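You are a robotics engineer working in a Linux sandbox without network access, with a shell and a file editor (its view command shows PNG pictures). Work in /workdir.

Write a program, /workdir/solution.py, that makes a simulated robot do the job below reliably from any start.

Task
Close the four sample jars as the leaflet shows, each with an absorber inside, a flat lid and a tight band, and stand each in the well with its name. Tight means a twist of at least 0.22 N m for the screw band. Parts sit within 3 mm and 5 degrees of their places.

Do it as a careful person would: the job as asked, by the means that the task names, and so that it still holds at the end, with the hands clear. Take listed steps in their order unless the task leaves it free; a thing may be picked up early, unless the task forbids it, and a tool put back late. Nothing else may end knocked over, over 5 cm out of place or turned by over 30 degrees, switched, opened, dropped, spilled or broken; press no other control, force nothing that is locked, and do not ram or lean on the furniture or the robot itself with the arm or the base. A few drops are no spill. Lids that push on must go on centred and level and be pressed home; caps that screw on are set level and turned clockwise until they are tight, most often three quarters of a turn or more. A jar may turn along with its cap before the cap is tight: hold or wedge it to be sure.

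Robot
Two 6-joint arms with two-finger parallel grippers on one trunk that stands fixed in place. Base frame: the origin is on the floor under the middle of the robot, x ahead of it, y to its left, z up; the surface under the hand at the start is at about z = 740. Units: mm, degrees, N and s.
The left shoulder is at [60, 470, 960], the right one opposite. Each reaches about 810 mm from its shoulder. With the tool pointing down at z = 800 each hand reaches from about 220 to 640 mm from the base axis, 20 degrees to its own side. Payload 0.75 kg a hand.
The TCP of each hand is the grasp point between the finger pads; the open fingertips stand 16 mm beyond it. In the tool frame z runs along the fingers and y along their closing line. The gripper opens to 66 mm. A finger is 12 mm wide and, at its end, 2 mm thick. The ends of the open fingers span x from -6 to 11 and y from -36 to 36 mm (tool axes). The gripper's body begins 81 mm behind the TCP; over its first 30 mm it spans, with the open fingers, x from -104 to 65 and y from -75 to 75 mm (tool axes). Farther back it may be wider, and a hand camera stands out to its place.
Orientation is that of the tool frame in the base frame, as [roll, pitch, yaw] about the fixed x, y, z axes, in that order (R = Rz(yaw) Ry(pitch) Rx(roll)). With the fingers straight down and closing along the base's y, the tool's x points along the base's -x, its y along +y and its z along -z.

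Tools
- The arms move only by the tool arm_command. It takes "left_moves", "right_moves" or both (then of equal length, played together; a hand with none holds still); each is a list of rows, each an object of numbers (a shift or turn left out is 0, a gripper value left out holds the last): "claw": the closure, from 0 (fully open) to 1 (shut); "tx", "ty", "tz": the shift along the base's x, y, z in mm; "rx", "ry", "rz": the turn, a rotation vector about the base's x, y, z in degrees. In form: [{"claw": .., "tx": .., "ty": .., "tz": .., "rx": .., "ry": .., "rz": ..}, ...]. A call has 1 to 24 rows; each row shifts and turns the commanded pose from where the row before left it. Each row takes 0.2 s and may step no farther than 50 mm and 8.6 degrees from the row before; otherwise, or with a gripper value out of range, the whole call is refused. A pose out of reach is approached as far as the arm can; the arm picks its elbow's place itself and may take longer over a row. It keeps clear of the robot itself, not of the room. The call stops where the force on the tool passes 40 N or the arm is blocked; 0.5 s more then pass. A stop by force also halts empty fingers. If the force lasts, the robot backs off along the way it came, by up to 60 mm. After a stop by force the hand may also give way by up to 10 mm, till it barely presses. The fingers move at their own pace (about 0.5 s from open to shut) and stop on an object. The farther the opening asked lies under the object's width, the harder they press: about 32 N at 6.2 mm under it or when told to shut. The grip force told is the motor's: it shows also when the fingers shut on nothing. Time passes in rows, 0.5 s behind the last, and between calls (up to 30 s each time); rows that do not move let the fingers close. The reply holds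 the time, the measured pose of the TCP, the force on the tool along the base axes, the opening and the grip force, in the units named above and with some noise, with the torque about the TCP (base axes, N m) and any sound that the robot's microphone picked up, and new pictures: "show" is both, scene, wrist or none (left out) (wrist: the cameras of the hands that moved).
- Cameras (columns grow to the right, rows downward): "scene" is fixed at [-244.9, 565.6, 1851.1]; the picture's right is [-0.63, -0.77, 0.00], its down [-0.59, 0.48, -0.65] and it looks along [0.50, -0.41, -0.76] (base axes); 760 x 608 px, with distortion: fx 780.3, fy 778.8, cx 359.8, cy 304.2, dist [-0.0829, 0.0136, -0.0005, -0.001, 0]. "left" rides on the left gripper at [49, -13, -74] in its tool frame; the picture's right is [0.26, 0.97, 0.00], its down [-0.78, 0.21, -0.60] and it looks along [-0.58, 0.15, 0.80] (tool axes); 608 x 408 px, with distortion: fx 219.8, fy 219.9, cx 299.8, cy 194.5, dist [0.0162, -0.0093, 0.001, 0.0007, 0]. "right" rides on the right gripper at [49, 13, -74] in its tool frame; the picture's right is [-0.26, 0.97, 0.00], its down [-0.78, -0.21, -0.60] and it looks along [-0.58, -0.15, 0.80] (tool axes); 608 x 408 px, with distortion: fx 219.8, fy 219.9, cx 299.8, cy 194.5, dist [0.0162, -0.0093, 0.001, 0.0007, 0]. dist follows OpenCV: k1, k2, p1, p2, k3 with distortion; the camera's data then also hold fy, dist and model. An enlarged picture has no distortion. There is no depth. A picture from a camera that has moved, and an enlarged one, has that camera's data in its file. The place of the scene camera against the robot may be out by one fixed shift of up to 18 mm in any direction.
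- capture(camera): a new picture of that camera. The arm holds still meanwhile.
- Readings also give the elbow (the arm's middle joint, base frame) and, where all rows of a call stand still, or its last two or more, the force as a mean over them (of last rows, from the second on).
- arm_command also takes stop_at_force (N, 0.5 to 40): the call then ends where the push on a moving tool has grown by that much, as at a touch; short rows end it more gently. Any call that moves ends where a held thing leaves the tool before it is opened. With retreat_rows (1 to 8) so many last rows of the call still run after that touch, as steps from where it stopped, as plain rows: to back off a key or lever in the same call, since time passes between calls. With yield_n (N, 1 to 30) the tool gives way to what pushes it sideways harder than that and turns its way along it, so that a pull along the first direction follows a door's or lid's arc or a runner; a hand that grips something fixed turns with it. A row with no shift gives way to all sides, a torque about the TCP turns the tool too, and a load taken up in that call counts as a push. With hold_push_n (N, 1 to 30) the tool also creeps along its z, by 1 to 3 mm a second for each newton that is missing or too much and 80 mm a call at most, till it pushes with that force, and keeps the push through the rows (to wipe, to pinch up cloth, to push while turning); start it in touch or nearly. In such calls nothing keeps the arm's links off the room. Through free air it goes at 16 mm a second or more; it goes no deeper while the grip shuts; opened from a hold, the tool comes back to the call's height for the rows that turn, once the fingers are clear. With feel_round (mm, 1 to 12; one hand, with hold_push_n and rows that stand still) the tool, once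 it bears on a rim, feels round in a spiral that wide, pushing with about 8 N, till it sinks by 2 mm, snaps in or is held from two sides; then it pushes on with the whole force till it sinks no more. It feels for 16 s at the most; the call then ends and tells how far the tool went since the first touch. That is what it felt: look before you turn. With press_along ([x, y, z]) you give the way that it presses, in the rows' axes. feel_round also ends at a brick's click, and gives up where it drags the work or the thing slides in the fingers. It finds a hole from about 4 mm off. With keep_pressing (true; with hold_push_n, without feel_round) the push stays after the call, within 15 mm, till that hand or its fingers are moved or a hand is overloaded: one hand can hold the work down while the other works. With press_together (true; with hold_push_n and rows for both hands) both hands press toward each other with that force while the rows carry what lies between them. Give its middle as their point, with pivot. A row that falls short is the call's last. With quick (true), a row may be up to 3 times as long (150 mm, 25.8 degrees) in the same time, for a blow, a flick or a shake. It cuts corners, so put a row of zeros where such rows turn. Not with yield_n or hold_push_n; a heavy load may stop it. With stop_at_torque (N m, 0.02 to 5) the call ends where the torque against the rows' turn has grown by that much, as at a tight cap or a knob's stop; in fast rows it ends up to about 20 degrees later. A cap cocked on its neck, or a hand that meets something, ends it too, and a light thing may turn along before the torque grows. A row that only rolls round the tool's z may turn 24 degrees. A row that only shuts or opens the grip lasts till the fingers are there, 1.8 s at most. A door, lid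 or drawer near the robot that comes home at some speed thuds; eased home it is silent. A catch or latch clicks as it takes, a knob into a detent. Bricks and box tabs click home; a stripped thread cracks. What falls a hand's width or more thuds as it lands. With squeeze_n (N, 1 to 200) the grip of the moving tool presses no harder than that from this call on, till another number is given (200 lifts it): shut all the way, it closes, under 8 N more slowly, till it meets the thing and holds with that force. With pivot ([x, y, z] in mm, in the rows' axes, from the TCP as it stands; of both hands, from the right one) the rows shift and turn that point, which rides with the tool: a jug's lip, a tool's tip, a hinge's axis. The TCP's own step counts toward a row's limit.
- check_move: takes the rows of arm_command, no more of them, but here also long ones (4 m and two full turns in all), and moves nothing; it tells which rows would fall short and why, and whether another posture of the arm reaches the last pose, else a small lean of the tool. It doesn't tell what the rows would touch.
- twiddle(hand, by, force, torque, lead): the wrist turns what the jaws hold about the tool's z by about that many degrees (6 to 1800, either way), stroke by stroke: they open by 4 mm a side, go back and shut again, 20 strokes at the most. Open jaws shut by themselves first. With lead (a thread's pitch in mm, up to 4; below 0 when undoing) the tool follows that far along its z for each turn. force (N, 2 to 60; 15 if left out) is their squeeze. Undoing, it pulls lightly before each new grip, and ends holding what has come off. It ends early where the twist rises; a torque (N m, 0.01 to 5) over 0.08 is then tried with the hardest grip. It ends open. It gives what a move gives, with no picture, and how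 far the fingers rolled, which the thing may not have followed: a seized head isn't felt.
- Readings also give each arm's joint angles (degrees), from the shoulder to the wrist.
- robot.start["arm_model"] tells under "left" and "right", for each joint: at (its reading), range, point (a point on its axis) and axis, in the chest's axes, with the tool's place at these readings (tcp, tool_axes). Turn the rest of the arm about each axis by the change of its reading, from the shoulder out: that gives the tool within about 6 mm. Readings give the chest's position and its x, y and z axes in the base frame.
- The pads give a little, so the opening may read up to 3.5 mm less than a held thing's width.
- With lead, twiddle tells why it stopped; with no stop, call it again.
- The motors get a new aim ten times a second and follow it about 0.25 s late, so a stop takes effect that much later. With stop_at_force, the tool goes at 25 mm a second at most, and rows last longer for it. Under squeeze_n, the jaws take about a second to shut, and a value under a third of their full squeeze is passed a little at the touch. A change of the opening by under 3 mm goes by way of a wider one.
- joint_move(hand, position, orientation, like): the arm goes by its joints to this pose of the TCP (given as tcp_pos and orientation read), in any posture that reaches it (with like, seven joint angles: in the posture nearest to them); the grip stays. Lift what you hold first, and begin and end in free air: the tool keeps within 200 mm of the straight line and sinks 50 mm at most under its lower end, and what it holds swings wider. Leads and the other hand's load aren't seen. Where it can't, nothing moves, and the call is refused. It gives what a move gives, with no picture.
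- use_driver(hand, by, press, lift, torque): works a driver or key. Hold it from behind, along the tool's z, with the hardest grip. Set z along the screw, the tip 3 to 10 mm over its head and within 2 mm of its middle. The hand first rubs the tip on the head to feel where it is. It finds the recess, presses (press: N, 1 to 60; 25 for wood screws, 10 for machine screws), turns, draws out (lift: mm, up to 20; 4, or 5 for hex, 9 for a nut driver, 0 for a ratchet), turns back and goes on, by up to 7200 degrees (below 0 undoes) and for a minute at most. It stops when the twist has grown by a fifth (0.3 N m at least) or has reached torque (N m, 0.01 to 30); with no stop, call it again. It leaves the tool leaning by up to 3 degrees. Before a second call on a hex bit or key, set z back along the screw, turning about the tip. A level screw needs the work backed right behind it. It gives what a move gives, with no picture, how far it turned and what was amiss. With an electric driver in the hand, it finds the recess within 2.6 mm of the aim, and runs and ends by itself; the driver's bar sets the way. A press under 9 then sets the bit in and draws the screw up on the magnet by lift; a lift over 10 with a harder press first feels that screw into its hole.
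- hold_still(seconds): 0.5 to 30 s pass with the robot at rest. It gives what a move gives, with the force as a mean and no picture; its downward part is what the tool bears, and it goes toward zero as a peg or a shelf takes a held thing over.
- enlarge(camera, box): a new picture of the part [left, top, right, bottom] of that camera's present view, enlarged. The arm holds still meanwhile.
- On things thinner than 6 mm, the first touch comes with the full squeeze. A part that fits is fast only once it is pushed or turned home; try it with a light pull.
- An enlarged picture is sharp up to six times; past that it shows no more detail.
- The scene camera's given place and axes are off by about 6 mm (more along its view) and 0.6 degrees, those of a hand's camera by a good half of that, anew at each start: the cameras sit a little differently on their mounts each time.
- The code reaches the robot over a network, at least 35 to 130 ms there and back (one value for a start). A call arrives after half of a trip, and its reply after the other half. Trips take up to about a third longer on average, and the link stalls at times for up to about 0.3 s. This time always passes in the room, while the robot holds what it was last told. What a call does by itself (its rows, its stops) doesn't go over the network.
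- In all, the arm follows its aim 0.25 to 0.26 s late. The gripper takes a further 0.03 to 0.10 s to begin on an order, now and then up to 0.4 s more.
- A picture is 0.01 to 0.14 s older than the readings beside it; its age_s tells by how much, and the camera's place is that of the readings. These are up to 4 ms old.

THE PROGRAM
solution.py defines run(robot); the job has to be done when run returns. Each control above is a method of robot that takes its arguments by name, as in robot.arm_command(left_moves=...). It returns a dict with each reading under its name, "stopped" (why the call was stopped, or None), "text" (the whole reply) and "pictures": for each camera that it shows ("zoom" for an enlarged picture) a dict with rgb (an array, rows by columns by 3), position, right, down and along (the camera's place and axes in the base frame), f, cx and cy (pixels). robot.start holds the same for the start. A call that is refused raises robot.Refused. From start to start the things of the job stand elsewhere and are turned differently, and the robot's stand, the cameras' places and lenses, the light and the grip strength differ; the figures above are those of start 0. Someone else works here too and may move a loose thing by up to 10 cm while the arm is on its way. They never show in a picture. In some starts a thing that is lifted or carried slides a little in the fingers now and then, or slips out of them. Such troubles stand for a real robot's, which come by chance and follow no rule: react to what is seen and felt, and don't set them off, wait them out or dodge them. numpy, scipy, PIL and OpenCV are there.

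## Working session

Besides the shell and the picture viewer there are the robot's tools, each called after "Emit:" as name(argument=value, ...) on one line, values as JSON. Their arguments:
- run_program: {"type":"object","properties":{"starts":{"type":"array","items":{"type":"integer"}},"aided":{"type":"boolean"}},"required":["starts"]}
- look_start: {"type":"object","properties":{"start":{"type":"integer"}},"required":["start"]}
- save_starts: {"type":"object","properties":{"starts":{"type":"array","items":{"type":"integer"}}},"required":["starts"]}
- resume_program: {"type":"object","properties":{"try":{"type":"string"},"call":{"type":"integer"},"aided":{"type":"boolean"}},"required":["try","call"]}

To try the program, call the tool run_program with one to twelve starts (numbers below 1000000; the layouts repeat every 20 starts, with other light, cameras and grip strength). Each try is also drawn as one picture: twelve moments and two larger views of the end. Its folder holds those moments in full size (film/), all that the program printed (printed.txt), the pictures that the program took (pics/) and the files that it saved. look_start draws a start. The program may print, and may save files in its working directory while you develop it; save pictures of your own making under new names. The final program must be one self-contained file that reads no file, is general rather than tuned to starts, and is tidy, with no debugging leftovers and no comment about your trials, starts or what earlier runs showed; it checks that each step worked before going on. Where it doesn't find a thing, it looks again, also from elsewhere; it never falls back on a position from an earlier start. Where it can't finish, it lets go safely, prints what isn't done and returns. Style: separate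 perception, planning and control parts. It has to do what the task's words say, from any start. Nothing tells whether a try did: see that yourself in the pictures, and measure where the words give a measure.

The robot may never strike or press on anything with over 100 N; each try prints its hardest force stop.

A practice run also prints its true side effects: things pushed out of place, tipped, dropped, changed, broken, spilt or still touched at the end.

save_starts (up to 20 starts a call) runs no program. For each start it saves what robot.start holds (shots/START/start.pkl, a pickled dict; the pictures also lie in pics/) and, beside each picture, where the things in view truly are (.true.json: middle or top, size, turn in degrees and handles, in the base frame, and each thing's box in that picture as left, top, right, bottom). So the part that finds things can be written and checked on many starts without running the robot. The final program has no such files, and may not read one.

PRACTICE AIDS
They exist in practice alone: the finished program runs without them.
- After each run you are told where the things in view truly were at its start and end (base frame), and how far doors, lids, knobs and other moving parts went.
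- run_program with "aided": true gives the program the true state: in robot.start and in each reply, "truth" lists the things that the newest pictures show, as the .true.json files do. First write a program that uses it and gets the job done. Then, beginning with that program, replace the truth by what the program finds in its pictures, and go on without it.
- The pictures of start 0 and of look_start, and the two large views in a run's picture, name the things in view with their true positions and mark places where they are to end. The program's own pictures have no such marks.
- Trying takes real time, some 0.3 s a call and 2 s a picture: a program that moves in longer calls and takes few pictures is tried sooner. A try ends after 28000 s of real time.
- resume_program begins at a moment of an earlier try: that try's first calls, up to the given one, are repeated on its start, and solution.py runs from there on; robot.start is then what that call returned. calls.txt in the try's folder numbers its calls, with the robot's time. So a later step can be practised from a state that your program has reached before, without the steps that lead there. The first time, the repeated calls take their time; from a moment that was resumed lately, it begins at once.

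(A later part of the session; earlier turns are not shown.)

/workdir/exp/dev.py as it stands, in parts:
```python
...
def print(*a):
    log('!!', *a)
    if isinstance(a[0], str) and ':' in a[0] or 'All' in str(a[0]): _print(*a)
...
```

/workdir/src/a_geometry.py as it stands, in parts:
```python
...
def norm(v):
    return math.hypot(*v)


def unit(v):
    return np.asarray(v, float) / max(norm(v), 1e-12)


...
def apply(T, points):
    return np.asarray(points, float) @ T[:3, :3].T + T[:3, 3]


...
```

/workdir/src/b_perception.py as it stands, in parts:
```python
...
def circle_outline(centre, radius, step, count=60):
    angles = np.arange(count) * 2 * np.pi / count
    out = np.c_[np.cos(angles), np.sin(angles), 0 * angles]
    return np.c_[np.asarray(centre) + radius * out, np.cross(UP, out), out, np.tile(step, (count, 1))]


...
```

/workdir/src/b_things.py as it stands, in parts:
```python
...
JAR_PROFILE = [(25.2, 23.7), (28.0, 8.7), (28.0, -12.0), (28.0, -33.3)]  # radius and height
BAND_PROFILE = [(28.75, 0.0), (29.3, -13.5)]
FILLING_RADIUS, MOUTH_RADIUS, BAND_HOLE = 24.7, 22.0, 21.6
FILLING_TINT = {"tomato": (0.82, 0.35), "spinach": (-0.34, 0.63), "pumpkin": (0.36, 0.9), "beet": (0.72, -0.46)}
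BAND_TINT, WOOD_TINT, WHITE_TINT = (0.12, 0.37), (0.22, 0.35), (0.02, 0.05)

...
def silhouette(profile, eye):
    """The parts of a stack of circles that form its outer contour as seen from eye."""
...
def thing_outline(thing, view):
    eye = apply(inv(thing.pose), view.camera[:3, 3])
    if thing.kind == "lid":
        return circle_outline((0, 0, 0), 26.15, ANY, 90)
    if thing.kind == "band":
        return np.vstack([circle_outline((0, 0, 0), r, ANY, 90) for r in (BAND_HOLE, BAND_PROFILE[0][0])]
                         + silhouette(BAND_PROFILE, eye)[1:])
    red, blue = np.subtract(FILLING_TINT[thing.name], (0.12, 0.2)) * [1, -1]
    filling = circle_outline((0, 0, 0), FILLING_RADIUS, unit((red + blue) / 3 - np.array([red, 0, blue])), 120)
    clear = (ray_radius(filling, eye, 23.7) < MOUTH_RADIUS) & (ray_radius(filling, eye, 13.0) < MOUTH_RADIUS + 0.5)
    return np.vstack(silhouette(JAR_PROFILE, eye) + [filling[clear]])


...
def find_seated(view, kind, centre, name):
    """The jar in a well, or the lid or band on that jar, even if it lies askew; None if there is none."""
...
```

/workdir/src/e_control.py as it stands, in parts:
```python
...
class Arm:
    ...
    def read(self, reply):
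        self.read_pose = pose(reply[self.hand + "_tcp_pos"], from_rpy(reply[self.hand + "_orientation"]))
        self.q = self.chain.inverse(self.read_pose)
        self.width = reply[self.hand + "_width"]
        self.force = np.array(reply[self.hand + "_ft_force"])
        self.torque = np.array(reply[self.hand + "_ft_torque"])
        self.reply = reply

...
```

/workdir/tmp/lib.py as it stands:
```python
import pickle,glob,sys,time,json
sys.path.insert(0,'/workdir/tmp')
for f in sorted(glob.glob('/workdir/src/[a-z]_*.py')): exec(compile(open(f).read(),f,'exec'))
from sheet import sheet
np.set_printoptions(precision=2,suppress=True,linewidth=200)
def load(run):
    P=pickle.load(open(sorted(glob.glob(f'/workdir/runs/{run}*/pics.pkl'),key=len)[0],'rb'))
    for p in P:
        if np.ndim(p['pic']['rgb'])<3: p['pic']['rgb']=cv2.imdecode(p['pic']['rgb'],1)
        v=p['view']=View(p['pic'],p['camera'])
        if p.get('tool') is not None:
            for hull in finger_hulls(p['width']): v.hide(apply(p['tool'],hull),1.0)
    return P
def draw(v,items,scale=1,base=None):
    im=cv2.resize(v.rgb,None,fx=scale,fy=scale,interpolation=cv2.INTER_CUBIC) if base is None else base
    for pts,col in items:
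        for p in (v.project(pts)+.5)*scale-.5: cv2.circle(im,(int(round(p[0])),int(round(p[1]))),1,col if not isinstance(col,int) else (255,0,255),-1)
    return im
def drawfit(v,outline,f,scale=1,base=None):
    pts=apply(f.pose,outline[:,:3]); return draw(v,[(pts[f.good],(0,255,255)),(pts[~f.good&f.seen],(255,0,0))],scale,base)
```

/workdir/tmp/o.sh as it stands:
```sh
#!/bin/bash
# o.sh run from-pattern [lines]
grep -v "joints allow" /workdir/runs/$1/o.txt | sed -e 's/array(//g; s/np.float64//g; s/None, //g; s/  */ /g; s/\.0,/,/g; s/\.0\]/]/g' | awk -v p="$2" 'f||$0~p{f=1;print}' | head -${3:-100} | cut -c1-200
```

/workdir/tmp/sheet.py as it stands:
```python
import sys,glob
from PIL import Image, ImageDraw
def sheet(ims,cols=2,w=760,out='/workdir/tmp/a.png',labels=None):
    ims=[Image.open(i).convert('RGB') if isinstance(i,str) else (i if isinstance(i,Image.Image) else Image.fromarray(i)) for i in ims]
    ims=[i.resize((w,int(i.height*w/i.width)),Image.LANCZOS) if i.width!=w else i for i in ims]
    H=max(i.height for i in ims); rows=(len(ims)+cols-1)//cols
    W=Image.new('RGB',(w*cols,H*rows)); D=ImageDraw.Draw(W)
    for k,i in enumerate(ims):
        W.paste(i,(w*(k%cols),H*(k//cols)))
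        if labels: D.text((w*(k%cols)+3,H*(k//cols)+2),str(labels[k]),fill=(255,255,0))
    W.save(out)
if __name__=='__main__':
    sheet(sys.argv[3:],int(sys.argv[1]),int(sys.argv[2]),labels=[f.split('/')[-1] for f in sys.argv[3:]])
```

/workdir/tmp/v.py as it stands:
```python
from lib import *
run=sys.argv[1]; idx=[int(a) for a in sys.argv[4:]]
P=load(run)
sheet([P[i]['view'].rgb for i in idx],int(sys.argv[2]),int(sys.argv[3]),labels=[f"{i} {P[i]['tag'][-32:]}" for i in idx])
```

```bash
cd /workdir; for r in 029_start1 029_start5 029_start12 028_start5 027_start5 027_start1; do echo == $r; tail -n 1 runs/$r/o.txt; tmp/o.sh $r '===== add_lid' 2000 | grep -A4 "held ('lid" | grep -E "held|seated|trim" | sed -e "s/'tilt',//; s/'q',//" | cut -c1-110 | paste - - - | sed -e 's/\t/ /g; s/held (.lid., //; s/seated (.lid., /=> /' | cut -c1-230; done
```

```text
== 029_start1
end real 1225 cpu 99 calls 733 pics 163
 [342. , 143.5, 829.7]),  0.7,  0.97) in tool [-0.62 -0.6 9.67] w 50.9  trim [0.27 0.03 4.02] F [ 5.9 16.6 -1.9]  => [342.4, 141.9, 809. ]),  0.2,  1.0) TRUE ([336, 140, 807], -75, 0)
 [398.9, 28.2, 832.4]),  0.8,  1.0) in tool [ 0.37 -0.83 12.54] w 50.6  trim [ 0.02 -0.04 1.23] F [-3.9 -6.2 0.2]  => [395.6, 26. , 809.3]),  3.2,  0.93) TRUE ([390, 25, 807], -42, 0)
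 [313.2, 53.6, 830.5]),  1.1,  0.96) in tool [ 2.73 -0.5 8.96] w 50.7  trim [ 0.48 -0.39 1.77] F [-2.9 -6.3 -0.3]  => [312.1, 54.6, 809.3]),  2.7,  0.94) TRUE ([307, 53, 807], -42, 0)
== 029_start5
end real 1172 cpu 71 calls 731 pics 156
 [406.9, 135.6, 830.7]),  0.1,  0.98) in tool [ 1.01 -0.17 9.52] w 50.5  trim [ 0.75 -0.27 4.02] F [ 0. -2.8 2.6]  => [408.3, 135.1, 809.1]),  0.2,  1.0) TRUE ([404, 128, 807], -90, 0)
 [320. , 123.6, 829.5]),  0.5,  0.97) in tool [ 2.4 0.33 10.69] w 50.4  trim [-0.66 0.23 1.12] F [-2.9 -6.2 0.8]  => [318.5, 121. , 808.8]),  0.4,  1.0) TRUE ([315, 114, 807], -61, 0)
 [421. , 44.8, 829.4]),  1.9,  0.94) in tool [1.16 0.45 9.84] w 50.5  trim [ 0.63 -0.05 2.83] F [-13.7 -18.5 -0.4]  => [421.1, 43. , 808.9]),  0.2,  1.0) TRUE ([417, 36, 807], -75, 0)
 [335.3, 31.6, 829.6]),  1.5,  0.94) in tool [ 3.63 0.32 11.17] w 50.7  trim [0.74 0.04 1.74] F [ -8.9 -16.4 -1.2]  => [335. , 30.8, 809. ]),  0.5,  1.0) TRUE ([331, 24, 807], -43, 0)
== 029_start12
end real 1187 cpu 95 calls 796 pics 179
 [403.8, 127.3, 828.7]),  0.3,  0.95) in tool [ 3.55 -0.01 9.66] w 50.8  trim [-0.1 0.63 0.63] F [-3.9 -7.3 0.5]  => [402.2, 131.6, 809.1]),  7.1,  1.0) TRUE ([401, 127, 809], -115, 8)
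 [403.5, 125.3, 825.6]),  0.3,  0.98) in tool [ 3.15 0.09 11.8 ] w 50.8  trim [ 0.24 -0.29 -0.49] F [ 6. 9.7 -0.5]  => [404.6, 128. , 807.4]),  0.2,  0.99) TRUE ([404, 123, 807], -130, 0)
 [316.6, 121.7, 830.6]),  0.7,  0.98) in tool [ 2.8 -0.19 10.37] w 50.9  trim [-0.2 0.06 -1.44] F [ 5.7 14.7 0.1]  => [313.8, 125.1, 808.5]),  7.2,  1.0) TRUE ([313, 122, 809], -79, 8)
 [316.2, 121.1, 830.5]),  2,  0.97) in tool [ 4.11 -0.03 10. ] w 51.0  trim [0.14 0.49 1.67] F [ -9.7 -22.9 -0.4]  => [316.2, 121.5, 806.6]),  0.3,  0.99) TRUE ([315, 118, 807], -85, 0)
== 028_start5
end real 1412 cpu 327 calls 938 pics 301
 [404.8, 136.1, 830.2]),  0.2,  0.98) in tool [1.94 0.23 9.67] w 50.7  trim [ 0.36 -0.41 3.14] F [ -6.4 -16.5 -0.1]  force 382 [12.8 24.4 -1.8] seated/look_in/travel/move/follow/send
pic 73 t=643 call=383 _a/add_lid/seated/look_in  [318.1, 122.1, 827.7]),  0.6,  1.0) in tool [ 4.29 0.15 10.64] w 50.2  force 404 [10.2 23.2 3.2] add_lid/drop_on/trim/creep/send
 trim [-0.48 -0.37 0.93] F [ -5.7 -12.2 0.2]  force 410 [ 9.8 24.3 -0.3] seated/look_in/travel/move/follow/send  [421.3, 47.1, 829.6]),  0.6,  1.0) in tool [ 0.75 -0.02 10.63] w 50.5
 trim [0.41 0.29 0.77] F [0.1 1.1 1.8] pic 85 t=718 call=437 _a/add_lid/seated/look_in  [421.2, 46.8, 828.7]),  0.5,  1.0) in tool [ 2.93 -0.1 9.85] w 50.8
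 trim [-0.09 -0.68 5.11] F [3.9 8.1 3.5]  force 469 [16.9 23.7 -1.2] seated/look_in/travel/move/follow/send pic 92 t=763 call=470 _a/add_lid/seated/look_in
== 027_start5
end real 2 cpu 1 calls 2 pics 0
== 027_start1
end real 3 cpu 1 calls 2 pics 0
```

```bash
cd /workdir; for r in runs/026_* runs/029_*; do echo $r $(stat -c '%y' $r/o.txt | cut -c12-19) $(tail -n 1 $r/o.txt | cut -c1-80); done; ls runs/029_start12; cat runs/029_start12/printed.txt | head; tmp/o.sh 029_start5 '===== add_band' 75
```

```text
runs/026_start22 09:04:00 screw band [395.0, -115.0, 762.0] 0 off 5 [39. 48. 56. 12. 90. 35.]
runs/026_start24 09:04:02 screw band [384.0, 59.0, 747.0] 0 off 6 [ 56. 58. 37. 3. 80. 128.]
runs/026_start25 09:04:00 screw band [342.0, -16.0, 747.0] 0 off 14 [59. 45. 62. -4. 74. 4.]
runs/026_start32 09:04:05 flat lid [490.0, -166.0, 766.0] 0 off 4 [26. 51. 51. 11. 88. 61.]
runs/026_start33 09:04:01 screw band [354.0, -47.0, 747.0] 0 off 13 [52. 41. 70. 5. 71. -2.]
runs/026_start38 09:04:05 screw band [345.0, -157.0, 762.0] 0 off 4 [48. 39. 73. -1. 83. 1.]
runs/029_start1 13:53:39 end real 1225 cpu 99 calls 733 pics 163
runs/029_start12 13:53:37 end real 1187 cpu 95 calls 796 pics 179
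runs/029_start5 13:53:07 end real 1172 cpu 71 calls 731 pics 156
calls.txt
film
film.png
o.txt
pics
pics.pkl
printed.txt
solution.py
Setback: the fingers missed the lid.
Setback: the fingers missed the lid.
Setback: the fingers missed the lid.
Setback: the fingers missed the lid.
Setback: the fingers missed the lid.
Setback: no way to grasp the lid.
Setback: no way to grasp the lid.
Setback: no way to grasp the lid.
Setback: no way to grasp the lid.
Setback: no way to grasp the lid.
===== add_band ['tomato'] call 471 real 675 cpu 37
pic 93 t=771 call=473 add_band/cover/examine/look_in
 seated ('lid', [408.2, 135.4, 809.3]), 'tilt', 0.2, 'q', 1.0) TRUE ([404, 128, 807], -90, 0)
pic 94 t=775 call=475 add_band/cover/choose/inspect
 near None TRUE ([413, -210, 762], 133, 0)
pic 95 t=778 call=477 add_band/cover/choose/inspect
 near ('band', [ 420.4, -202.2, 768.5]), 'tilt', 0.1, 'q', 0.9) TRUE ([413, -210, 762], 133, 0)
 grip 66.0 -> 65.8 at [ 417.97 -225.43 863.58] lean 15 F [-4.4 -2.3 2.8] q [ 31. 17. 108. 8. 45. -41.]
pic 96 t=786 call=482 add_band/cover/drop_on/pick
 refit ('band', [ 419.3, -202.6, 768.5]), 'tilt', 0.2, 'q', 0.92) moved [-1.1 -0.4 0. ] TRUE ([413, -210, 762], 133, 0)
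 trim [ 0.3 0.19 -0.02] F [ 6.6 1.7 -0.1]
 grip 0.0 -> 57.2 at [ 420.83 -206.15 776.15] lean 34 F [ 0.8 1.1 -0.2] q [ 23. 39. 96. 36. 59. -121.]
pic 97 t=801 call=491 add_band/cover/drop_on/bring_over/check_hold
 refit ('band', [408.2, 134.8, 839.9]), 'tilt', 0.5, 'q', 0.93) moved [-1.1 -1.4 0.1] TRUE ([405, 128, 833], 73, 0)
 held ('band', [408.2, 134.8, 839.9]), 'tilt', 0.5, 'q', 0.93) in tool [2.47 0.25 7.46] w 57.1
 trim [-0.18 -0.09 -2.68] F [ 2.1 5.8 -0.4]
 grip 66.0 -> 65.9 at [407.01 133.47 829.91] lean 34 F [ 7.7 14.2 0.8] q [61. 60. 42. -5. 46. 5.]
pic 98 t=816 call=503 add_band/cover/examine/look_in
pic 99 t=818 call=505 add_band/cover/examine/look_in
!! Setback: the tomato jar is not ready for its band.
 grip 66.0 -> 65.9 at [403.62 96.06 879.79] lean 31 F [-12.5 -20.1 -0.2] q [ 57. 51. 50. 8. 53. -21.]
pic 100 t=824 call=509 add_band/cover/examine/look_in
pic 101 t=827 call=511 add_band/cover/examine/look_in
!! Setback: the tomato jar is not ready for its band.
 grip 66.0 -> 65.9 at [403.68 95.53 877.84] lean 31 F [ -9. -13. 2.] q [ 57. 51. 51. 8. 52. -21.]
pic 102 t=833 call=515 add_band/cover/examine/look_in
pic 103 t=836 call=517 add_band/cover/examine/look_in
!! Setback: the tomato jar is not ready for its band.
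 grip 66.0 -> 65.9 at [403.78 96.25 877.9 ] lean 31 F [-10.4 -14.2 1.7] q [ 57. 51. 50. 8. 53. -21.]
pic 104 t=841 call=521 add_band/cover/examine/look_in
pic 105 t=844 call=523 add_band/cover/examine/look_in
!! Setback: the tomato jar is not ready for its band.
 grip 66.0 -> 65.9 at [404.36 96.2 877.1 ] lean 31 F [-12.4 -17.5 0.8] q [ 57. 51. 50. 8. 52. -21.]
===== add_band ['pumpkin'] call 525 real 741 cpu 45
pic 106 t=850 call=527 add_band/cover/examine/look_in
 seated ('lid', [318.5, 121.5, 809.4]), 'tilt', 0.1, 'q', 1.0) TRUE ([315, 114, 807], -61, 0)
pic 107 t=857 call=530 add_band/cover/choose/inspect
 near ('band', [ 402.9, -404.1, 754.9]), 'tilt', 0.1, 'q', 0.88) TRUE ([394, -409, 747], -101, 0)
pic 108 t=866 call=535 add_band/cover/drop_on/pick
 refit ('band', [ 402.7, -403.9, 754.4]), 'tilt', 0.1, 'q', 0.92) moved [-0.2 0.3 -0.5] TRUE ([394, -409, 747], -101, 0)
 trim [0.94 0.43 0.96] F [-1.4 1.2 -1.1]
 grip 0.0 -> 56.9 at [ 402.61 -404.77 764.48] lean 22 F [-7.8 0.6 -0.1] q [ -1. 26. 122. 32. 41. -119.]
pic 109 t=883 call=545 add_band/cover/drop_on/bring_over/check_hold
 refit ('band', [321.4, 123.1, 844.3]), 'tilt', 0.1, 'q', 0.95) moved [-0.4 -0.3 0.2] TRUE ([318, 117, 838], -131, 0)
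 held ('band', [321.4, 123.1, 844.3]), 'tilt', 0.1, 'q', 0.95) in tool [3.33 0.17 9.32] w 56.9
 trim [-0.27 -0.15 -2.27] F [ -4.1 -11.4 -1.6]
 grip 65.9 -> 66.0 at [318.6 120.5 832.57] lean 22 F [ 0.4 -0.7 0.2] q [68. 54. 50. -8. 56. 12.]
pic 110 t=893 call=552 add_band/cover/examine/look_in
 seated ('band', [318.7, 122. , 815.9]), 'tilt', 0.1, 'q', 0.97) TRUE ([315, 115, 809], -131, 0)
===== add_band ['spinach'] call 552 real 784 cpu 46
pic 111 t=895 call=554 add_band/cover/examine/look_in
 seated ('lid', [421.3, 43.1, 809.2]), 'tilt', 0.1, 'q', 1.0) TRUE ([417, 36, 807], -75, 0)
pic 112 t=898 call=556 add_band/cover/choose/inspect
 near ('band', [ 405.3, -106.7, 768.1]), 'tilt', 0.1, 'q', 0.92) TRUE ([399, -114, 762], 42, 0)
pic 113 t=903 call=559 add_band/cover/drop_on/pick
 refit ('band', [ 405.1, -106.8, 768.2]), 'tilt', 0.3, 'q', 0.92) moved [-0.3 -0.1 0. ] TRUE ([399, -114, 762], 42, 0)
 trim [-0.24 -0.22 0.21] F [5.1 3.8 0.6]
 grip 0.0 -> 57.5 at [ 404.88 -107.17 776.86] lean 16 F [-3.4 -4.2 0.8] q [ 44. 36. 96. 10. 37. -39.]
pic 114 t=916 call=568 add_band/cover/drop_on/bring_over/check_hold
 refit ('band', [422.6, 43.8, 841.3]), 'tilt', 0.5, 'q', 0.96) moved [-0.5 -0.7 0.3] TRUE ([419, 37, 834], 27, 0)
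 held ('band', [422.6, 43.8, 841.3]), 'tilt', 0.5, 'q', 0.96) in tool [2.85 0.07 7.92] w 57.5
 trim [ 0.11 0.1 -4.02] F [11.2 14.2 0.9]
 grip 66.0 -> 65.8 at [421.62 43.62 829.09] lean 17 F [ 8.7 12.4 0.3] q [56. 54. 49. -3. 62. -2.]
pic 115 t=926 call=576 add_band/cover/examine/look_in
 seated ('band', [420.9, 43. , 815.8]), 'tilt', 0.3, 'q', 0.98) TRUE ([417, 36, 809], 27, 0)
===== add_band ['beet'] call 576 real 816 cpu 48
pic 116 t=929 call=578 add_band/cover/examine/look_in
 seated ('lid', [335. , 31.1, 809.6]), 'tilt', 0.3, 'q', 1.0) TRUE ([331, 24, 807], -43, 0)
pic 117 t=934 call=581 add_band/cover/choose/inspect
 near ('band', [ 316. , -207.5, 754.5]), 'tilt', 0.1, 'q', 0.76) TRUE ([309, -214, 747], -8, 0)
pic 118 t=938 call=584 add_band/cover/drop_on/pick
 refit ('band', [ 315.9, -207.4, 752.9]), 'tilt', 0.1, 'q', 0.95) moved [-0.1 0.1 -1.6] TRUE ([309, -214, 747], -8, 0)
 trim [0.8 0.45 1.52] F [-4.7 -6.2 -0.8]
 grip 0.0 -> 57.6 at [ 318.13 -204.12 763.09] lean 4 F [-1.8 -0.2 0.5] q [ 47. 25. 120. -4. 32. 4.]
pic 119 t=952 call=593 add_band/cover/drop_on/bring_over/check_hold
```

```bash
cd /workdir/tmp; cat t3.py; cat dat.py det2.py | head -70; python v.py 029_start12 3 500 75 83 88 76 84 72
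```

```text
from lib import *
def hide_thing(view, thing, margin):
    if thing.kind != "band":
        return view.hide(thing.hull() if thing.kind=='jar' else apply(thing.pose,np.vstack([circle_outline((0,0,0),26.2,ANY,36)[:,:3],circle_outline((0,0,-4.6),23,ANY,36)[:,:3]])), margin)
    section = np.array([[BAND_HOLE, 0, 0], [BAND_HOLE, 0, -3], [29.3, 0, 0], [29.3, 0, -14], [27, 0, -14]])
    for turn in range(0, 360, 12):
        view.hide(apply(thing.pose, np.vstack([section @ rot_z(turn + more).T for more in (0, 12)])), margin)
def tr(p,kind,pos):
    c=[k for k in p['truth'] if k['name'].endswith(kind)]
    return np.array(min(c,key=lambda k:norm(np.array(k['centre'])-pos))['centre'])
ims=[];labs=[];R=[]
for run in ('028','029_start5','029_start1','029_start12'):
    P=load(run); last=None
    for i,p in enumerate(P):
        if 'look_in' in p['tag']: last=p
        if p['tag'].endswith('check_hold') and p['held'][0] in('lid','band') and 'drop_on' in p['tag']:
            v=p['view']; kind=p['held'][0]; under={'lid':'jar','band':'lid'}[kind]
            held=find_held(v,p['tool'],Thing(kind,p['held'][1])); held=held.at(p['tool']@held.pose)
            names=[k for k in p['truth'] if k['name'].endswith(' jar')]
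            J=min(names,key=lambda k:norm(np.array(k['centre'][:2])-held.position[:2])); name=J['name'].split()[0]
            ex=find_seated(last['view'],under,last['target'],name)
            if ex is None: continue
            hide_thing(v,held,0.8)
            t=fit_thing(v,ex,2.0,(3,3,2),0.2)
            true=(tr(p,kind,held.position)-tr(p,under,ex.position-[0,0,3]))[:2]
            b=azimuth(held.position-[60,-470,0]); Rz=rot_z(-b)[:2,:2]
            e1=Rz@((held.position-ex.position)[:2]-true); e2=Rz@((held.position-t.position)[:2]-true)
            print(run,i,kind,'lean %.0f'%angle_between(p['tool'][:3,2],-UP),'examine',e1,'same',e2,'dz %.1f'%(t.position[2]-ex.position[2]),'q %.2f'%t.quality); R.append(np.r_[e1,e2,kind=='lid'])
            ims.append(draw(v,[(apply(t.pose,thing_outline(t,v)[:,:3]),(255,0,255))]))
R=np.array(R)
for k in (1,0): print(R[R[:,4]==k].mean(0),R[R[:,4]==k].std(0))
sheet(ims[:12],4,470)
from lib import *
def things(p):
    t=p['truth']; return t if isinstance(t,list) else t['things']
RUNS=[f'026_start{s}' for s in (22,32,33,24,25,38)]
def target(p):
    v=p['view']; n=p['tag'][6:]; c=[k for k in things(p) if k['name']==n]
    return min(c,key=lambda k:norm(v.project(np.array(k['centre']))-v.size/2)) if c else None
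from det import *
for r in RUNS:
    P=load(r); H=pickle.load(open(glob.glob(f'/workdir/runs/{r}/cal.pkl')[0],'rb'))[1]; Ht=[k for p in P for k in things(p) if 'holder' in k['name']][0]; off=H[:3,3]-np.r_[Ht['centre'][:2],766]
    for p in P:
        if not p['tag'].startswith('close') or 'sachet' in p['tag']: continue
        k=target(p); kind=p['tag'].split()[-1]
        if k is None: continue
        v=p['view']; c=top(k)+off; t0=time.time()
        F={'jar':find_jars,'lid':find_lids,'band':find_bands}[kind](v,np.r_[c[:2]+[5,-5],{'jar':781,'lid':768,'band':762}[kind]],40)
        print(r[-2:],k['name'],k['tilt'],[(t.name or '',round(float(t.quality),2),(t.position-c).round(1).tolist(),round(t.tilt,1),round(azimuth(t.axis))) for t in F],round(time.time()-t0,1))
```

View /workdir/tmp/a.png

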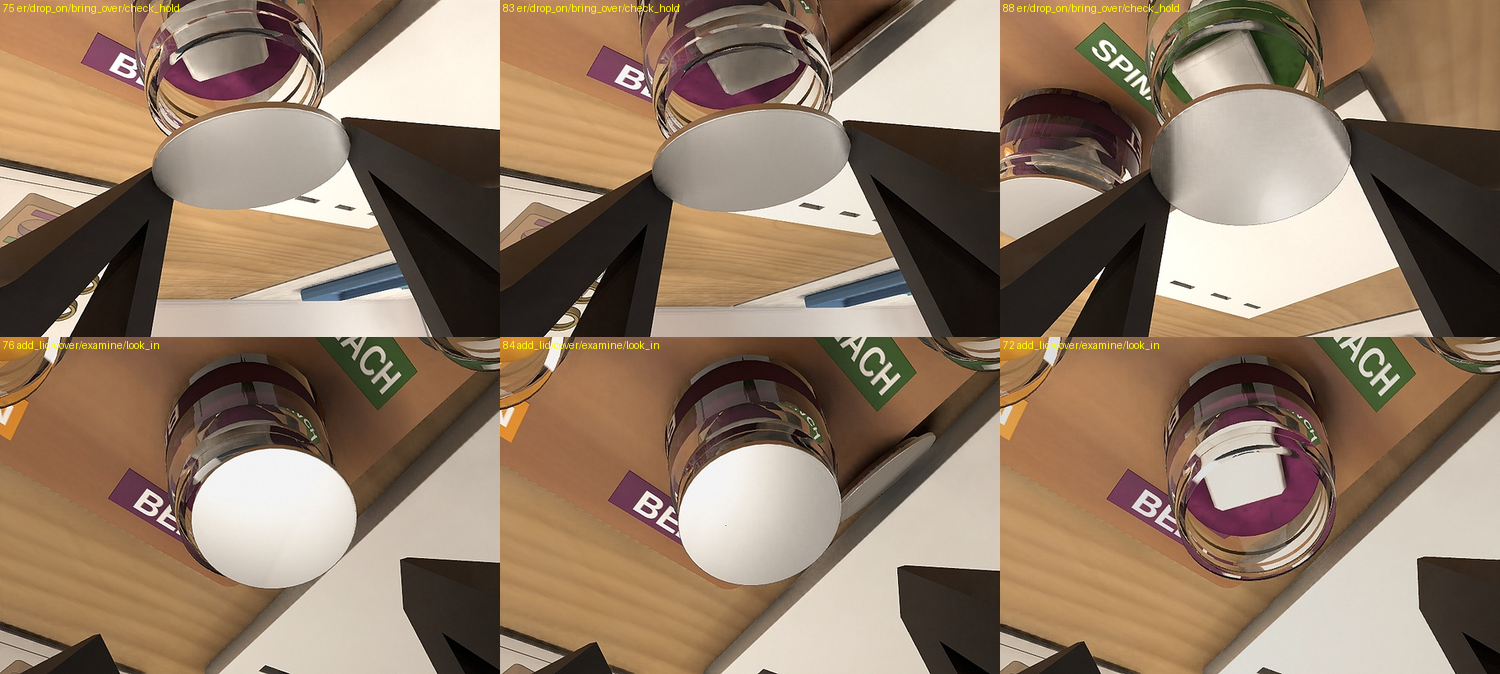

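```bash
cd /workdir; tail -n 25 solution.py; cat runs/030_start12/printed.txt | head -20; sed -n '378,388p;449,457p' runs/029_start12/calls.txt | cut -c1-200; ls exp
```

```text
from PIL import Image
import numpy as np
def run(robot):
    n=[0]
    def snap(tag):
        r=robot.enlarge(camera='right',box=[150,60,470,275])
        Image.fromarray(np.asarray(r['pictures']['zoom']['rgb'])).save(f'z{n[0]}.png'); n[0]+=1
        t=r['truth']; t=t if isinstance(t,list) else t['things']
        print(tag,[(k['name'][-8:],k['centre'],k['tilt']) for k in t if ('lid' in k['name'] or 'beet' in k['name']) and k['centre'][1]>0])
    snap('before')
    r=robot.arm_command(right_moves=[{'claw':1-59.8/66,'tz':0.}]); print(r['right_tcp_pos'],r['right_width'])
    snap('opened')
    r=robot.hold_still(seconds=1.0)
    snap('waited')
    r=robot.arm_command(right_moves=[{'tz':4.}]*8); print(r['right_tcp_pos'],r['right_width'])
    snap('risen')
before [('flat lid', [405.0, 125.0, 815.0], 1), ('beet jar', [404.0, 123.0, 779.0], 0)]
[403.3, 119.3, 818.1] 59.7
opened [('flat lid', [408.0, 123.0, 809.0], 6), ('beet jar', [404.0, 123.0, 779.0], 0)]
waited [('flat lid', [408.0, 123.0, 809.0], 6), ('beet jar', [404.0, 123.0, 779.0], 0)]
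[400.5, 115.7, 823.8] 59.7
risen [('flat lid', [408.0, 123.0, 809.0], 6), ('beet jar', [404.0, 123.0, 779.0], 0)]
378 651.9 s arm_command
379 651.9 s enlarge
380 654.2 s arm_command
381 654.9 s arm_command
382 656.6 s arm_command
383 657.6 s arm_command
384 659.3 s arm_command
385 661.5 s arm_command
386 663.1 s arm_command
387 663.2 s enlarge
388 664.5 s arm_command
449 772.8 s arm_command
450 772.8 s enlarge
451 775.2 s arm_command
452 776.0 s arm_command
453 778.0 s arm_command
454 779.3 s arm_command
455 781.5 s arm_command
456 783.1 s arm_command
457 783.2 s enlarge
base.py
common.py
dev.py
e1.py
e10.py
e11.py
e12.py
e13.py
e14.py
e15.py
e16.py
e17.py
e18.py
e19.py
e2.py
e20.py
e21.py
e3.py
e4.py
e5.py
e6.py
e7.py
e8.py
e9.py
fit.py
vis.py
```

```bash
cd /workdir; cat > solution.py <<'E'
import numpy as np, os, glob
def run(robot):
    k=len(glob.glob('/workdir/runs/03*_start12'))-2
    def snap(tag):
        r=robot.enlarge(camera='right',box=[150,60,470,275])
        t=r['truth']; t=t if isinstance(t,list) else t['things']
        print(tag,r['right_width'],r['right_tcp_pos'],[(k['centre'],k['tilt']) for k in t if ('lid' in k['name'] or 'beet' in k['name']) and k['centre'][1]>0])
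    def op(w,**k): robot.arm_command(right_moves=[{'claw':1-w/66,'tz':0.}],**k); snap(f'open {w}')
    print('variant',k)
    if k%3==0:
        op(54); op(57.2); op(62)
    elif k%3==1:
        op(0,squeeze_n=3); robot.hold_still(seconds=1.0); snap('weak'); op(59.8)
    else:
        op(66)
E
ls runs/030_start12; head -3 runs/030_start12/calls.txt; wc -l runs/030_start12/calls.txt
```

```text
calls.txt
film
film.png
pics
printed.txt
solution.py
z0.png
z1.png
z2.png
z3.png
1 0.8 s joint_move
2 4.8 s arm_command
3 4.9 s enlarge
389 runs/030_start12/calls.txt
```

Emit:
resume_program(try="029_start12", call=383, aided=true)

```text
start 12: the program crashed; ended at 659 s after 2 calls; force stops 0; side effects: sj lid1 is still touched; sj jar3 is still touched; picture: runs/031_start12/film.png
truly, at the start (base frame, mm): jar holder middle [420.0, 35.0, 753.0], turned 93.0 degrees; tomato jar middle [399.0, 178.0, 776.0], turned -22.0 degrees; small absorber sachet middle [474.0, 423.0, 760.0], turned -80.0 degrees; flat lid middle [401.0, -173.0, 766.0], turned -86.0 degrees; spinach jar middle [303.0, 320.0, 784.0], turned -133.0 degrees; small absorber sachet middle [483.0, 368.0, 760.0], turned -80.0 degrees; flat lid middle [490.0, -166.0, 766.0], turned -86.0 degrees; pumpkin jar middle [240.0, 58.0, 769.0], turned -78.0 degrees; small absorber sachet middle [493.0, 313.0, 760.0], turned -80.0 degrees; flat lid middle [497.0, -255.0, 766.0], turned -86.0 degrees; beet jar middle [285.0, 213.0, 784.0], turned 41.0 degrees; small absorber sachet middle [502.0, 258.0, 760.0], turned -80.0 degrees; flat lid middle [504.0, -343.0, 766.0], turned -86.0 degrees; screw band middle [409.0, -243.0, 762.0], turned -89.0 degrees; screw band middle [291.0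, -303.0, 762.0], turned 116.0 degrees; screw band middle [428.0, -373.0, 762.0], turned 23.0 degrees
truly, at the end (base frame, mm): jar holder middle [371.0, 75.0, 753.0], turned 94.0 degrees; tomato jar middle [321.0, 26.0, 779.0], turned -10.0 degrees; small absorber sachet middle [321.0, 120.0, 787.0], turned 86.0 degrees; flat lid middle [401.0, -173.0, 766.0], turned -86.0 degrees; spinach jar middle [316.0, 117.0, 779.0], turned -162.0 degrees; small absorber sachet middle [405.0, 116.0, 787.0], turned -31.0 degrees; flat lid middle [401.0, 126.0, 809.0], turned -114.0 degrees; pumpkin jar middle [409.0, 31.0, 779.0], turned -139.0 degrees; small absorber sachet middle [328.0, 29.0, 787.0], turned 117.0 degrees; flat lid middle [497.0, -255.0, 766.0], turned -86.0 degrees; beet jar middle [404.0, 123.0, 779.0], turned 40.0 degrees; flat lid middle [504.0, -343.0, 766.0], turned -86.0 degrees; screw band middle [409.0, -243.0, 762.0], turned -89.0 degrees; screw band middle [291.0, -303.0, 762.0], turned 116.0 degrees; screw band middle [428.0, -373.0, 762.0], turned 23.0 degrees; jar board middle [390.0, 324.0, 747.0], turned -80.0 degrees
variant 0
Traceback (most recent call last):
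  File "solution.py", line 11, in run
    op(54); op(57.2); op(62)
    ~~^^^^
  File "solution.py", line 8, in op
    def op(w,**k): robot.arm_command(right_moves=[{'claw':1-w/66,'tz':0.}],**k); snap(f'open {w}')
                                                                                 ~~~~^^^^^^^^^^^^^
  File "solution.py", line 7, in snap
    print(tag,r['right_width'],r['right_tcp_pos'],[(k['centre'],k['tilt']) for k in t if ('lid' in k['name'] or 'beet' in k['name']) and k['centre'][1]>0])
              ~^^^^^^^^^^^^^^^
KeyError: 'right_width'
```

```bash
cd /workdir; cp -r src src_029; python - <<'E'
import re
p='src/b_things.py'; s=open(p).read()
s=s.replace('''BAND_PROFILE = [(28.75, 0.0), (29.3, -13.5)]
''','''LID_PROFILE = [(26.15, 0.0), (26.15, -1.8)]
BAND_PROFILE = [(28.75, 0.0), (29.3, -13.5)]
''')
s=s.replace('''        return circle_outline((0, 0, 0), 26.15, ANY, 90)
''','''        side = silhouette(LID_PROFILE, eye)[1]
        face = circle_outline((0, 0, 0), LID_PROFILE[0][0], ANY, 90)
        face[face[:, 6:8] @ unit(eye[:2]) > 0.5, 9:] = LID_EDGE_STEP
        return np.vstack([face, side[::2]])
''')
s=s.replace('''BAND_TINT, WOOD_TINT''','''LID_EDGE_STEP = unit([-0.2, -0.5, -0.85])  # from a lid's face to its brown edge
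BAND_TINT, WOOD_TINT''')
open(p,'w').write(s)
E
cat > tmp/t6.py <<'E'
from lib import *
def tr(p,kind,pos):
    c=[k for k in p['truth'] if k['name'].endswith(kind)]
    return min(c,key=lambda k:norm(np.array(k['centre'])-pos),default=None)
ims=[];labs=[]
for run in sys.argv[1:]:
    P=load(run)
    for i,p in enumerate(P):
        if 'look_in' not in p['tag']: continue
        v=p['view']
        for kind in ('band','lid'):
            k=tr(p,kind,p['target'])
            if k is None or norm(np.array(k['centre'][:2])-p['target'][:2])>15 or k['centre'][2]<795: continue
            t0=time.time(); t=find_seated(v,kind,p['target'],None)
            print(run[-7:],i,kind,k['centre'],k['tilt'],'->',t and ((t.position-p['target']).round(1).tolist(),round(t.tilt,1),round(float(t.quality),2)),round(time.time()-t0,1), '  <<<<' if t is None or abs(t.tilt-k['tilt'])>1.3 else '')
            if t is None or abs(t.tilt-k['tilt'])>1.3: ims.append(draw(v,[(apply(t.pose,thing_outline(t,v)[:,:3]),(255,0,255))] if t else [])); labs.append(f'{run[-7:]} {i}')
            break
if ims: sheet(ims[:12],4,470,labels=labs[:12])
E
cd tmp; python t6.py 028 029_start5 029_start1 029_start12 | cut -c1-120
```

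```text
028 73 lid [403.0, 129.0, 807.0] 0 -> ([1.0, -0.3, 9.1], 0.1, 0.97) 0.0 
028 79 lid [316.0, 116.0, 807.0] 0 -> ([0.3, -0.1, 9.5], 0.2, 0.97) 0.0 
028 85 lid [413.0, 42.0, 809.0] 7 -> ([-3.2, 3.0, 10.6], 7.1, 0.91) 0.1 
028 86 lid [413.0, 42.0, 809.0] 7 -> ([-3.3, 2.9, 11.2], 7.0, 0.92) 0.1 
028 87 lid [413.0, 42.0, 809.0] 7 -> ([-3.0, 3.1, 10.7], 7.1, 0.92) 0.1 
028 88 lid [413.0, 42.0, 809.0] 7 -> ([-3.3, 3.3, 11.2], 6.9, 0.92) 0.1 
028 92 lid [412.0, 41.0, 809.0] 7 -> ([0.1, -0.8, 13.1], 6.0, 0.96) 0.0 
028 93 lid [412.0, 41.0, 809.0] 7 -> ([-0.2, -0.4, 13.5], 6.1, 0.94) 0.0 
028 94 lid [412.0, 41.0, 809.0] 7 -> ([0.1, -0.6, 13.2], 6.0, 0.96) 0.0 
028 95 lid [412.0, 41.0, 809.0] 7 -> ([-0.2, -0.6, 13.5], 6.1, 0.94) 0.0 
028 163 lid [412.0, 41.0, 809.0] 7 -> ([0.4, -0.7, 13.3], 6.2, 0.96) 0.0 
028 164 lid [412.0, 41.0, 809.0] 7 -> ([-0.1, -0.5, 13.5], 6.1, 0.93) 0.0 
028 232 lid [412.0, 41.0, 809.0] 7 -> ([0.4, -0.7, 13.4], 6.0, 0.96) 0.0 
028 233 lid [412.0, 41.0, 809.0] 7 -> ([-0.2, -0.6, 13.5], 6.1, 0.96) 0.0 
_start5 76 lid [404.0, 128.0, 807.0] 0 -> ([2.0, 0.0, 9.1], 0.2, 0.98) 0.0 
_start5 81 lid [315.0, 114.0, 807.0] 0 -> ([-0.9, -0.0, 8.8], 0.4, 0.94) 0.0 
_start5 86 lid [417.0, 36.0, 807.0] 0 -> ([0.0, -1.3, 8.8], 0.2, 0.92) 0.0 
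_start5 91 lid [331.0, 24.0, 807.0] 0 -> ([0.8, 0.5, 8.9], 0.5, 0.93) 0.0 
_start5 93 lid [404.0, 128.0, 807.0] 0 -> ([2.0, 0.2, 9.3], 0.2, 0.98) 0.0 
_start5 98 band [405.0, 129.0, 813.0] 9 -> None 0.3   <<<<
_start5 99 band [405.0, 129.0, 813.0] 9 -> None 0.3   <<<<
_start5 100 band [405.0, 129.0, 813.0] 9 -> None 0.3   <<<<
_start5 101 band [405.0, 129.0, 813.0] 9 -> None 0.3   <<<<
_start5 102 band [405.0, 129.0, 813.0] 9 -> None 0.3   <<<<
_start5 103 band [405.0, 129.0, 813.0] 9 -> None 0.3   <<<<
_start5 104 band [405.0, 129.0, 813.0] 9 -> None 0.3   <<<<
_start5 105 band [405.0, 129.0, 813.0] 9 -> None 0.3   <<<<
_start5 106 lid [315.0, 114.0, 807.0] 0 -> ([-0.9, 0.2, 9.4], 0.1, 0.96) 0.0 
_start5 110 band [315.0, 115.0, 809.0] 0 -> ([-0.7, 0.7, 15.9], 0.1, 0.96) 0.0 
_start5 111 lid [417.0, 36.0, 807.0] 0 -> ([0.4, -1.3, 9.1], 0.2, 0.92) 0.0 
_start5 115 band [417.0, 36.0, 809.0] 0 -> ([-0.0, -1.4, 15.8], 0.2, 0.98) 0.0 
_start5 116 lid [331.0, 24.0, 807.0] 0 -> ([1.0, 0.7, 9.5], 0.3, 0.95) 0.0 
_start5 120 band [331.0, 24.0, 812.0] 9 -> None 0.3   <<<<
_start5 121 band [331.0, 24.0, 812.0] 9 -> ([1.8, 1.6, 18.5], 9.5, 0.95) 0.2 
_start5 122 band [331.0, 24.0, 812.0] 9 -> None 0.3   <<<<
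_start5 123 band [331.0, 24.0, 812.0] 9 -> None 0.3   <<<<
_start5 124 band [331.0, 24.0, 812.0] 9 -> None 0.3   <<<<
_start5 125 band [331.0, 24.0, 812.0] 9 -> ([1.7, 1.7, 18.6], 9.5, 0.94) 0.3 
_start5 126 band [331.0, 24.0, 812.0] 9 -> None 0.3   <<<<
_start5 127 band [331.0, 24.0, 812.0] 9 -> ([1.4, 0.6, 18.6], 6.6, 0.64) 0.3   <<<<
_start5 129 band [417.0, 36.0, 809.0] 0 -> ([0.6, -0.3, 16.5], 0.2, 0.98) 0.0 
_start5 131 band [419.0, 43.0, 864.0] 14 -> None 0.3   <<<<
_start5 132 band [413.0, 42.0, 862.0] 13 -> None 0.3   <<<<
_start5 133 band [419.0, 42.0, 865.0] 13 -> None 0.3   <<<<
_start5 134 band [413.0, 42.0, 863.0] 12 -> None 0.3   <<<<
_start5 135 band [419.0, 43.0, 865.0] 11 -> None 0.3   <<<<
_start5 136 band [412.0, 42.0, 863.0] 10 -> None 0.3   <<<<
_start5 137 band [316.0, 117.0, 810.0] 2 -> ([0.3, 2.6, 16.3], 1.7, 0.65) 0.3 
_start5 138 band [319.0, 117.0, 811.0] 4 -> ([4.1, 1.9, 17.0], 5.1, 0.64) 0.3 
_start5 139 band [318.0, 115.0, 809.0] 1 -> ([1.8, 0.2, 15.6], 1.6, 0.67) 0.3 
_start5 140 band [319.0, 116.0, 810.0] 3 -> None 0.3   <<<<
_start1 96 lid [336.0, 140.0, 807.0] 0 -> ([0.3, 0.8, 9.0], 0.2, 0.98) 0.0 
_start1 101 lid [390.0, 25.0, 807.0] 0 -> ([-0.2, -0.1, 10.3], 4.5, 0.89) 0.0   <<<<
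_start1 106 lid [307.0, 53.0, 807.0] 0 -> ([0.7, 1.3, 9.0], 0.4, 0.94) 0.1 
_start1 108 lid [336.0, 140.0, 807.0] 0 -> ([0.5, 0.7, 9.0], 0.2, 0.97) 0.0 
_start1 112 band [337.0, 140.0, 809.0] 0 -> ([0.5, 0.7, 15.6], 0.2, 0.85) 0.3 
_start1 113 lid [390.0, 25.0, 807.0] 0 -> ([1.2, 1.2, 8.8], 0.2, 0.94) 0.0 
_start1 116 lid [390.0, 25.0, 807.0] 0 -> ([1.3, 0.9, 9.0], 0.3, 0.94) 0.0 
_start1 123 band [391.0, 26.0, 812.0] 7 -> ([1.8, 2.5, 18.8], 6.4, 0.94) 0.2 
_start1 126 band [390.0, 24.0, 809.0] 0 -> ([0.4, 0.2, 16.1], 0.3, 0.97) 0.0 
_start1 127 lid [307.0, 53.0, 807.0] 0 -> ([0.6, 1.1, 9.0], 0.2, 0.96) 0.0 
_start1 131 band [307.0, 53.0, 809.0] 0 -> ([0.8, 0.6, 16.0], 0.3, 0.97) 0.0 
_start1 133 band [390.0, 24.0, 809.0] 0 -> ([1.7, 0.4, 16.3], 0.1, 0.96) 0.0 
_start1 141 band [305.0, 57.0, 810.0] 3 -> None 0.3   <<<<
_start1 142 band [304.0, 56.0, 810.0] 2 -> None 0.3   <<<<
_start1 143 band [305.0, 56.0, 810.0] 1 -> None 0.3   <<<<
_start1 144 band [305.0, 55.0, 809.0] 1 -> None 0.3   <<<<
_start1 145 band [305.0, 55.0, 809.0] 0 -> None 0.4   <<<<
_start1 146 band [305.0, 55.0, 809.0] 0 -> None 0.3   <<<<
_start1 147 band [305.0, 55.0, 809.0] 0 -> None 0.4   <<<<
_start1 148 band [306.0, 53.0, 809.0] 0 -> None 0.3   <<<<
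_start1 149 band [337.0, 142.0, 809.0] 0 -> None 0.3   <<<<
_start1 150 band [337.0, 142.0, 809.0] 0 -> None 0.3   <<<<
_start1 151 band [336.0, 142.0, 809.0] 0 -> None 0.3   <<<<
_start1 152 band [336.0, 142.0, 809.0] 0 -> None 0.3   <<<<
_start1 153 band [336.0, 142.0, 809.0] 0 -> ([0.1, 1.3, 15.9], 1.4, 0.78) 0.3   <<<<
start12 76 lid [401.0, 127.0, 809.0] 8 -> ([-3.2, 4.9, 9.1], 7.1, 0.97) 0.1 
start12 78 lid [400.0, 128.0, 809.0] 8 -> ([-4.7, 6.1, 9.5], 7.3, 0.97) 0.2 
start12 84 lid [404.0, 123.0, 807.0] 0 -> ([-0.9, 1.4, 7.4], 0.2, 0.98) 0.0 
start12 89 lid [313.0, 122.0, 809.0] 8 -> ([-3.8, 4.1, 8.4], 7.2, 0.94) 0.2 
start12 91 lid [312.0, 122.0, 809.0] 8 -> ([-4.9, 4.3, 8.8], 7.5, 0.93) 0.2 
start12 93 lid [312.0, 122.0, 809.0] 8 -> ([-4.7, 3.3, 11.4], 6.0, 0.83) 0.2   <<<<
start12 99 lid [315.0, 118.0, 807.0] 0 -> ([-1.4, 0.5, 6.6], 0.4, 0.95) 0.0 
start12 136 lid [404.0, 123.0, 807.0] 0 -> ([-0.3, 1.1, 7.6], 0.3, 0.97) 0.0 
start12 143 lid [404.0, 124.0, 807.0] 0 -> None 0.2   <<<<
start12 144 lid [404.0, 124.0, 807.0] 0 -> None 0.2   <<<<
start12 145 lid [404.0, 124.0, 807.0] 0 -> None 0.2   <<<<
start12 146 lid [404.0, 124.0, 807.0] 0 -> None 0.2   <<<<
start12 147 lid [404.0, 124.0, 807.0] 0 -> None 0.2   <<<<
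start12 148 lid [404.0, 124.0, 807.0] 0 -> None 0.2   <<<<
start12 149 lid [404.0, 124.0, 807.0] 0 -> None 0.3   <<<<
start12 150 lid [404.0, 124.0, 807.0] 0 -> None 0.2   <<<<
start12 151 lid [315.0, 118.0, 807.0] 0 -> ([-1.1, 0.6, 6.8], 0.3, 0.95) 0.0 
start12 155 band [316.0, 119.0, 812.0] 8 -> ([-0.6, 0.3, 17.6], 6.9, 0.68) 0.3 
start12 158 band [318.0, 125.0, 811.0] 31 -> None 0.3   <<<<
start12 163 band [318.0, 124.0, 810.0] 29 -> None 0.3   <<<<
start12 164 band [318.0, 124.0, 810.0] 29 -> None 0.3   <<<<
start12 165 band [318.0, 124.0, 810.0] 29 -> None 0.3   <<<<
start12 166 band [318.0, 124.0, 810.0] 29 -> None 0.3   <<<<
start12 167 band [318.0, 124.0, 810.0] 29 -> None 0.3   <<<<
start12 168 band [318.0, 124.0, 810.0] 29 -> None 0.3   <<<<
start12 169 band [318.0, 124.0, 810.0] 29 -> None 0.3   <<<<
start12 170 band [318.0, 124.0, 810.0] 29 -> None 0.3   <<<<
```

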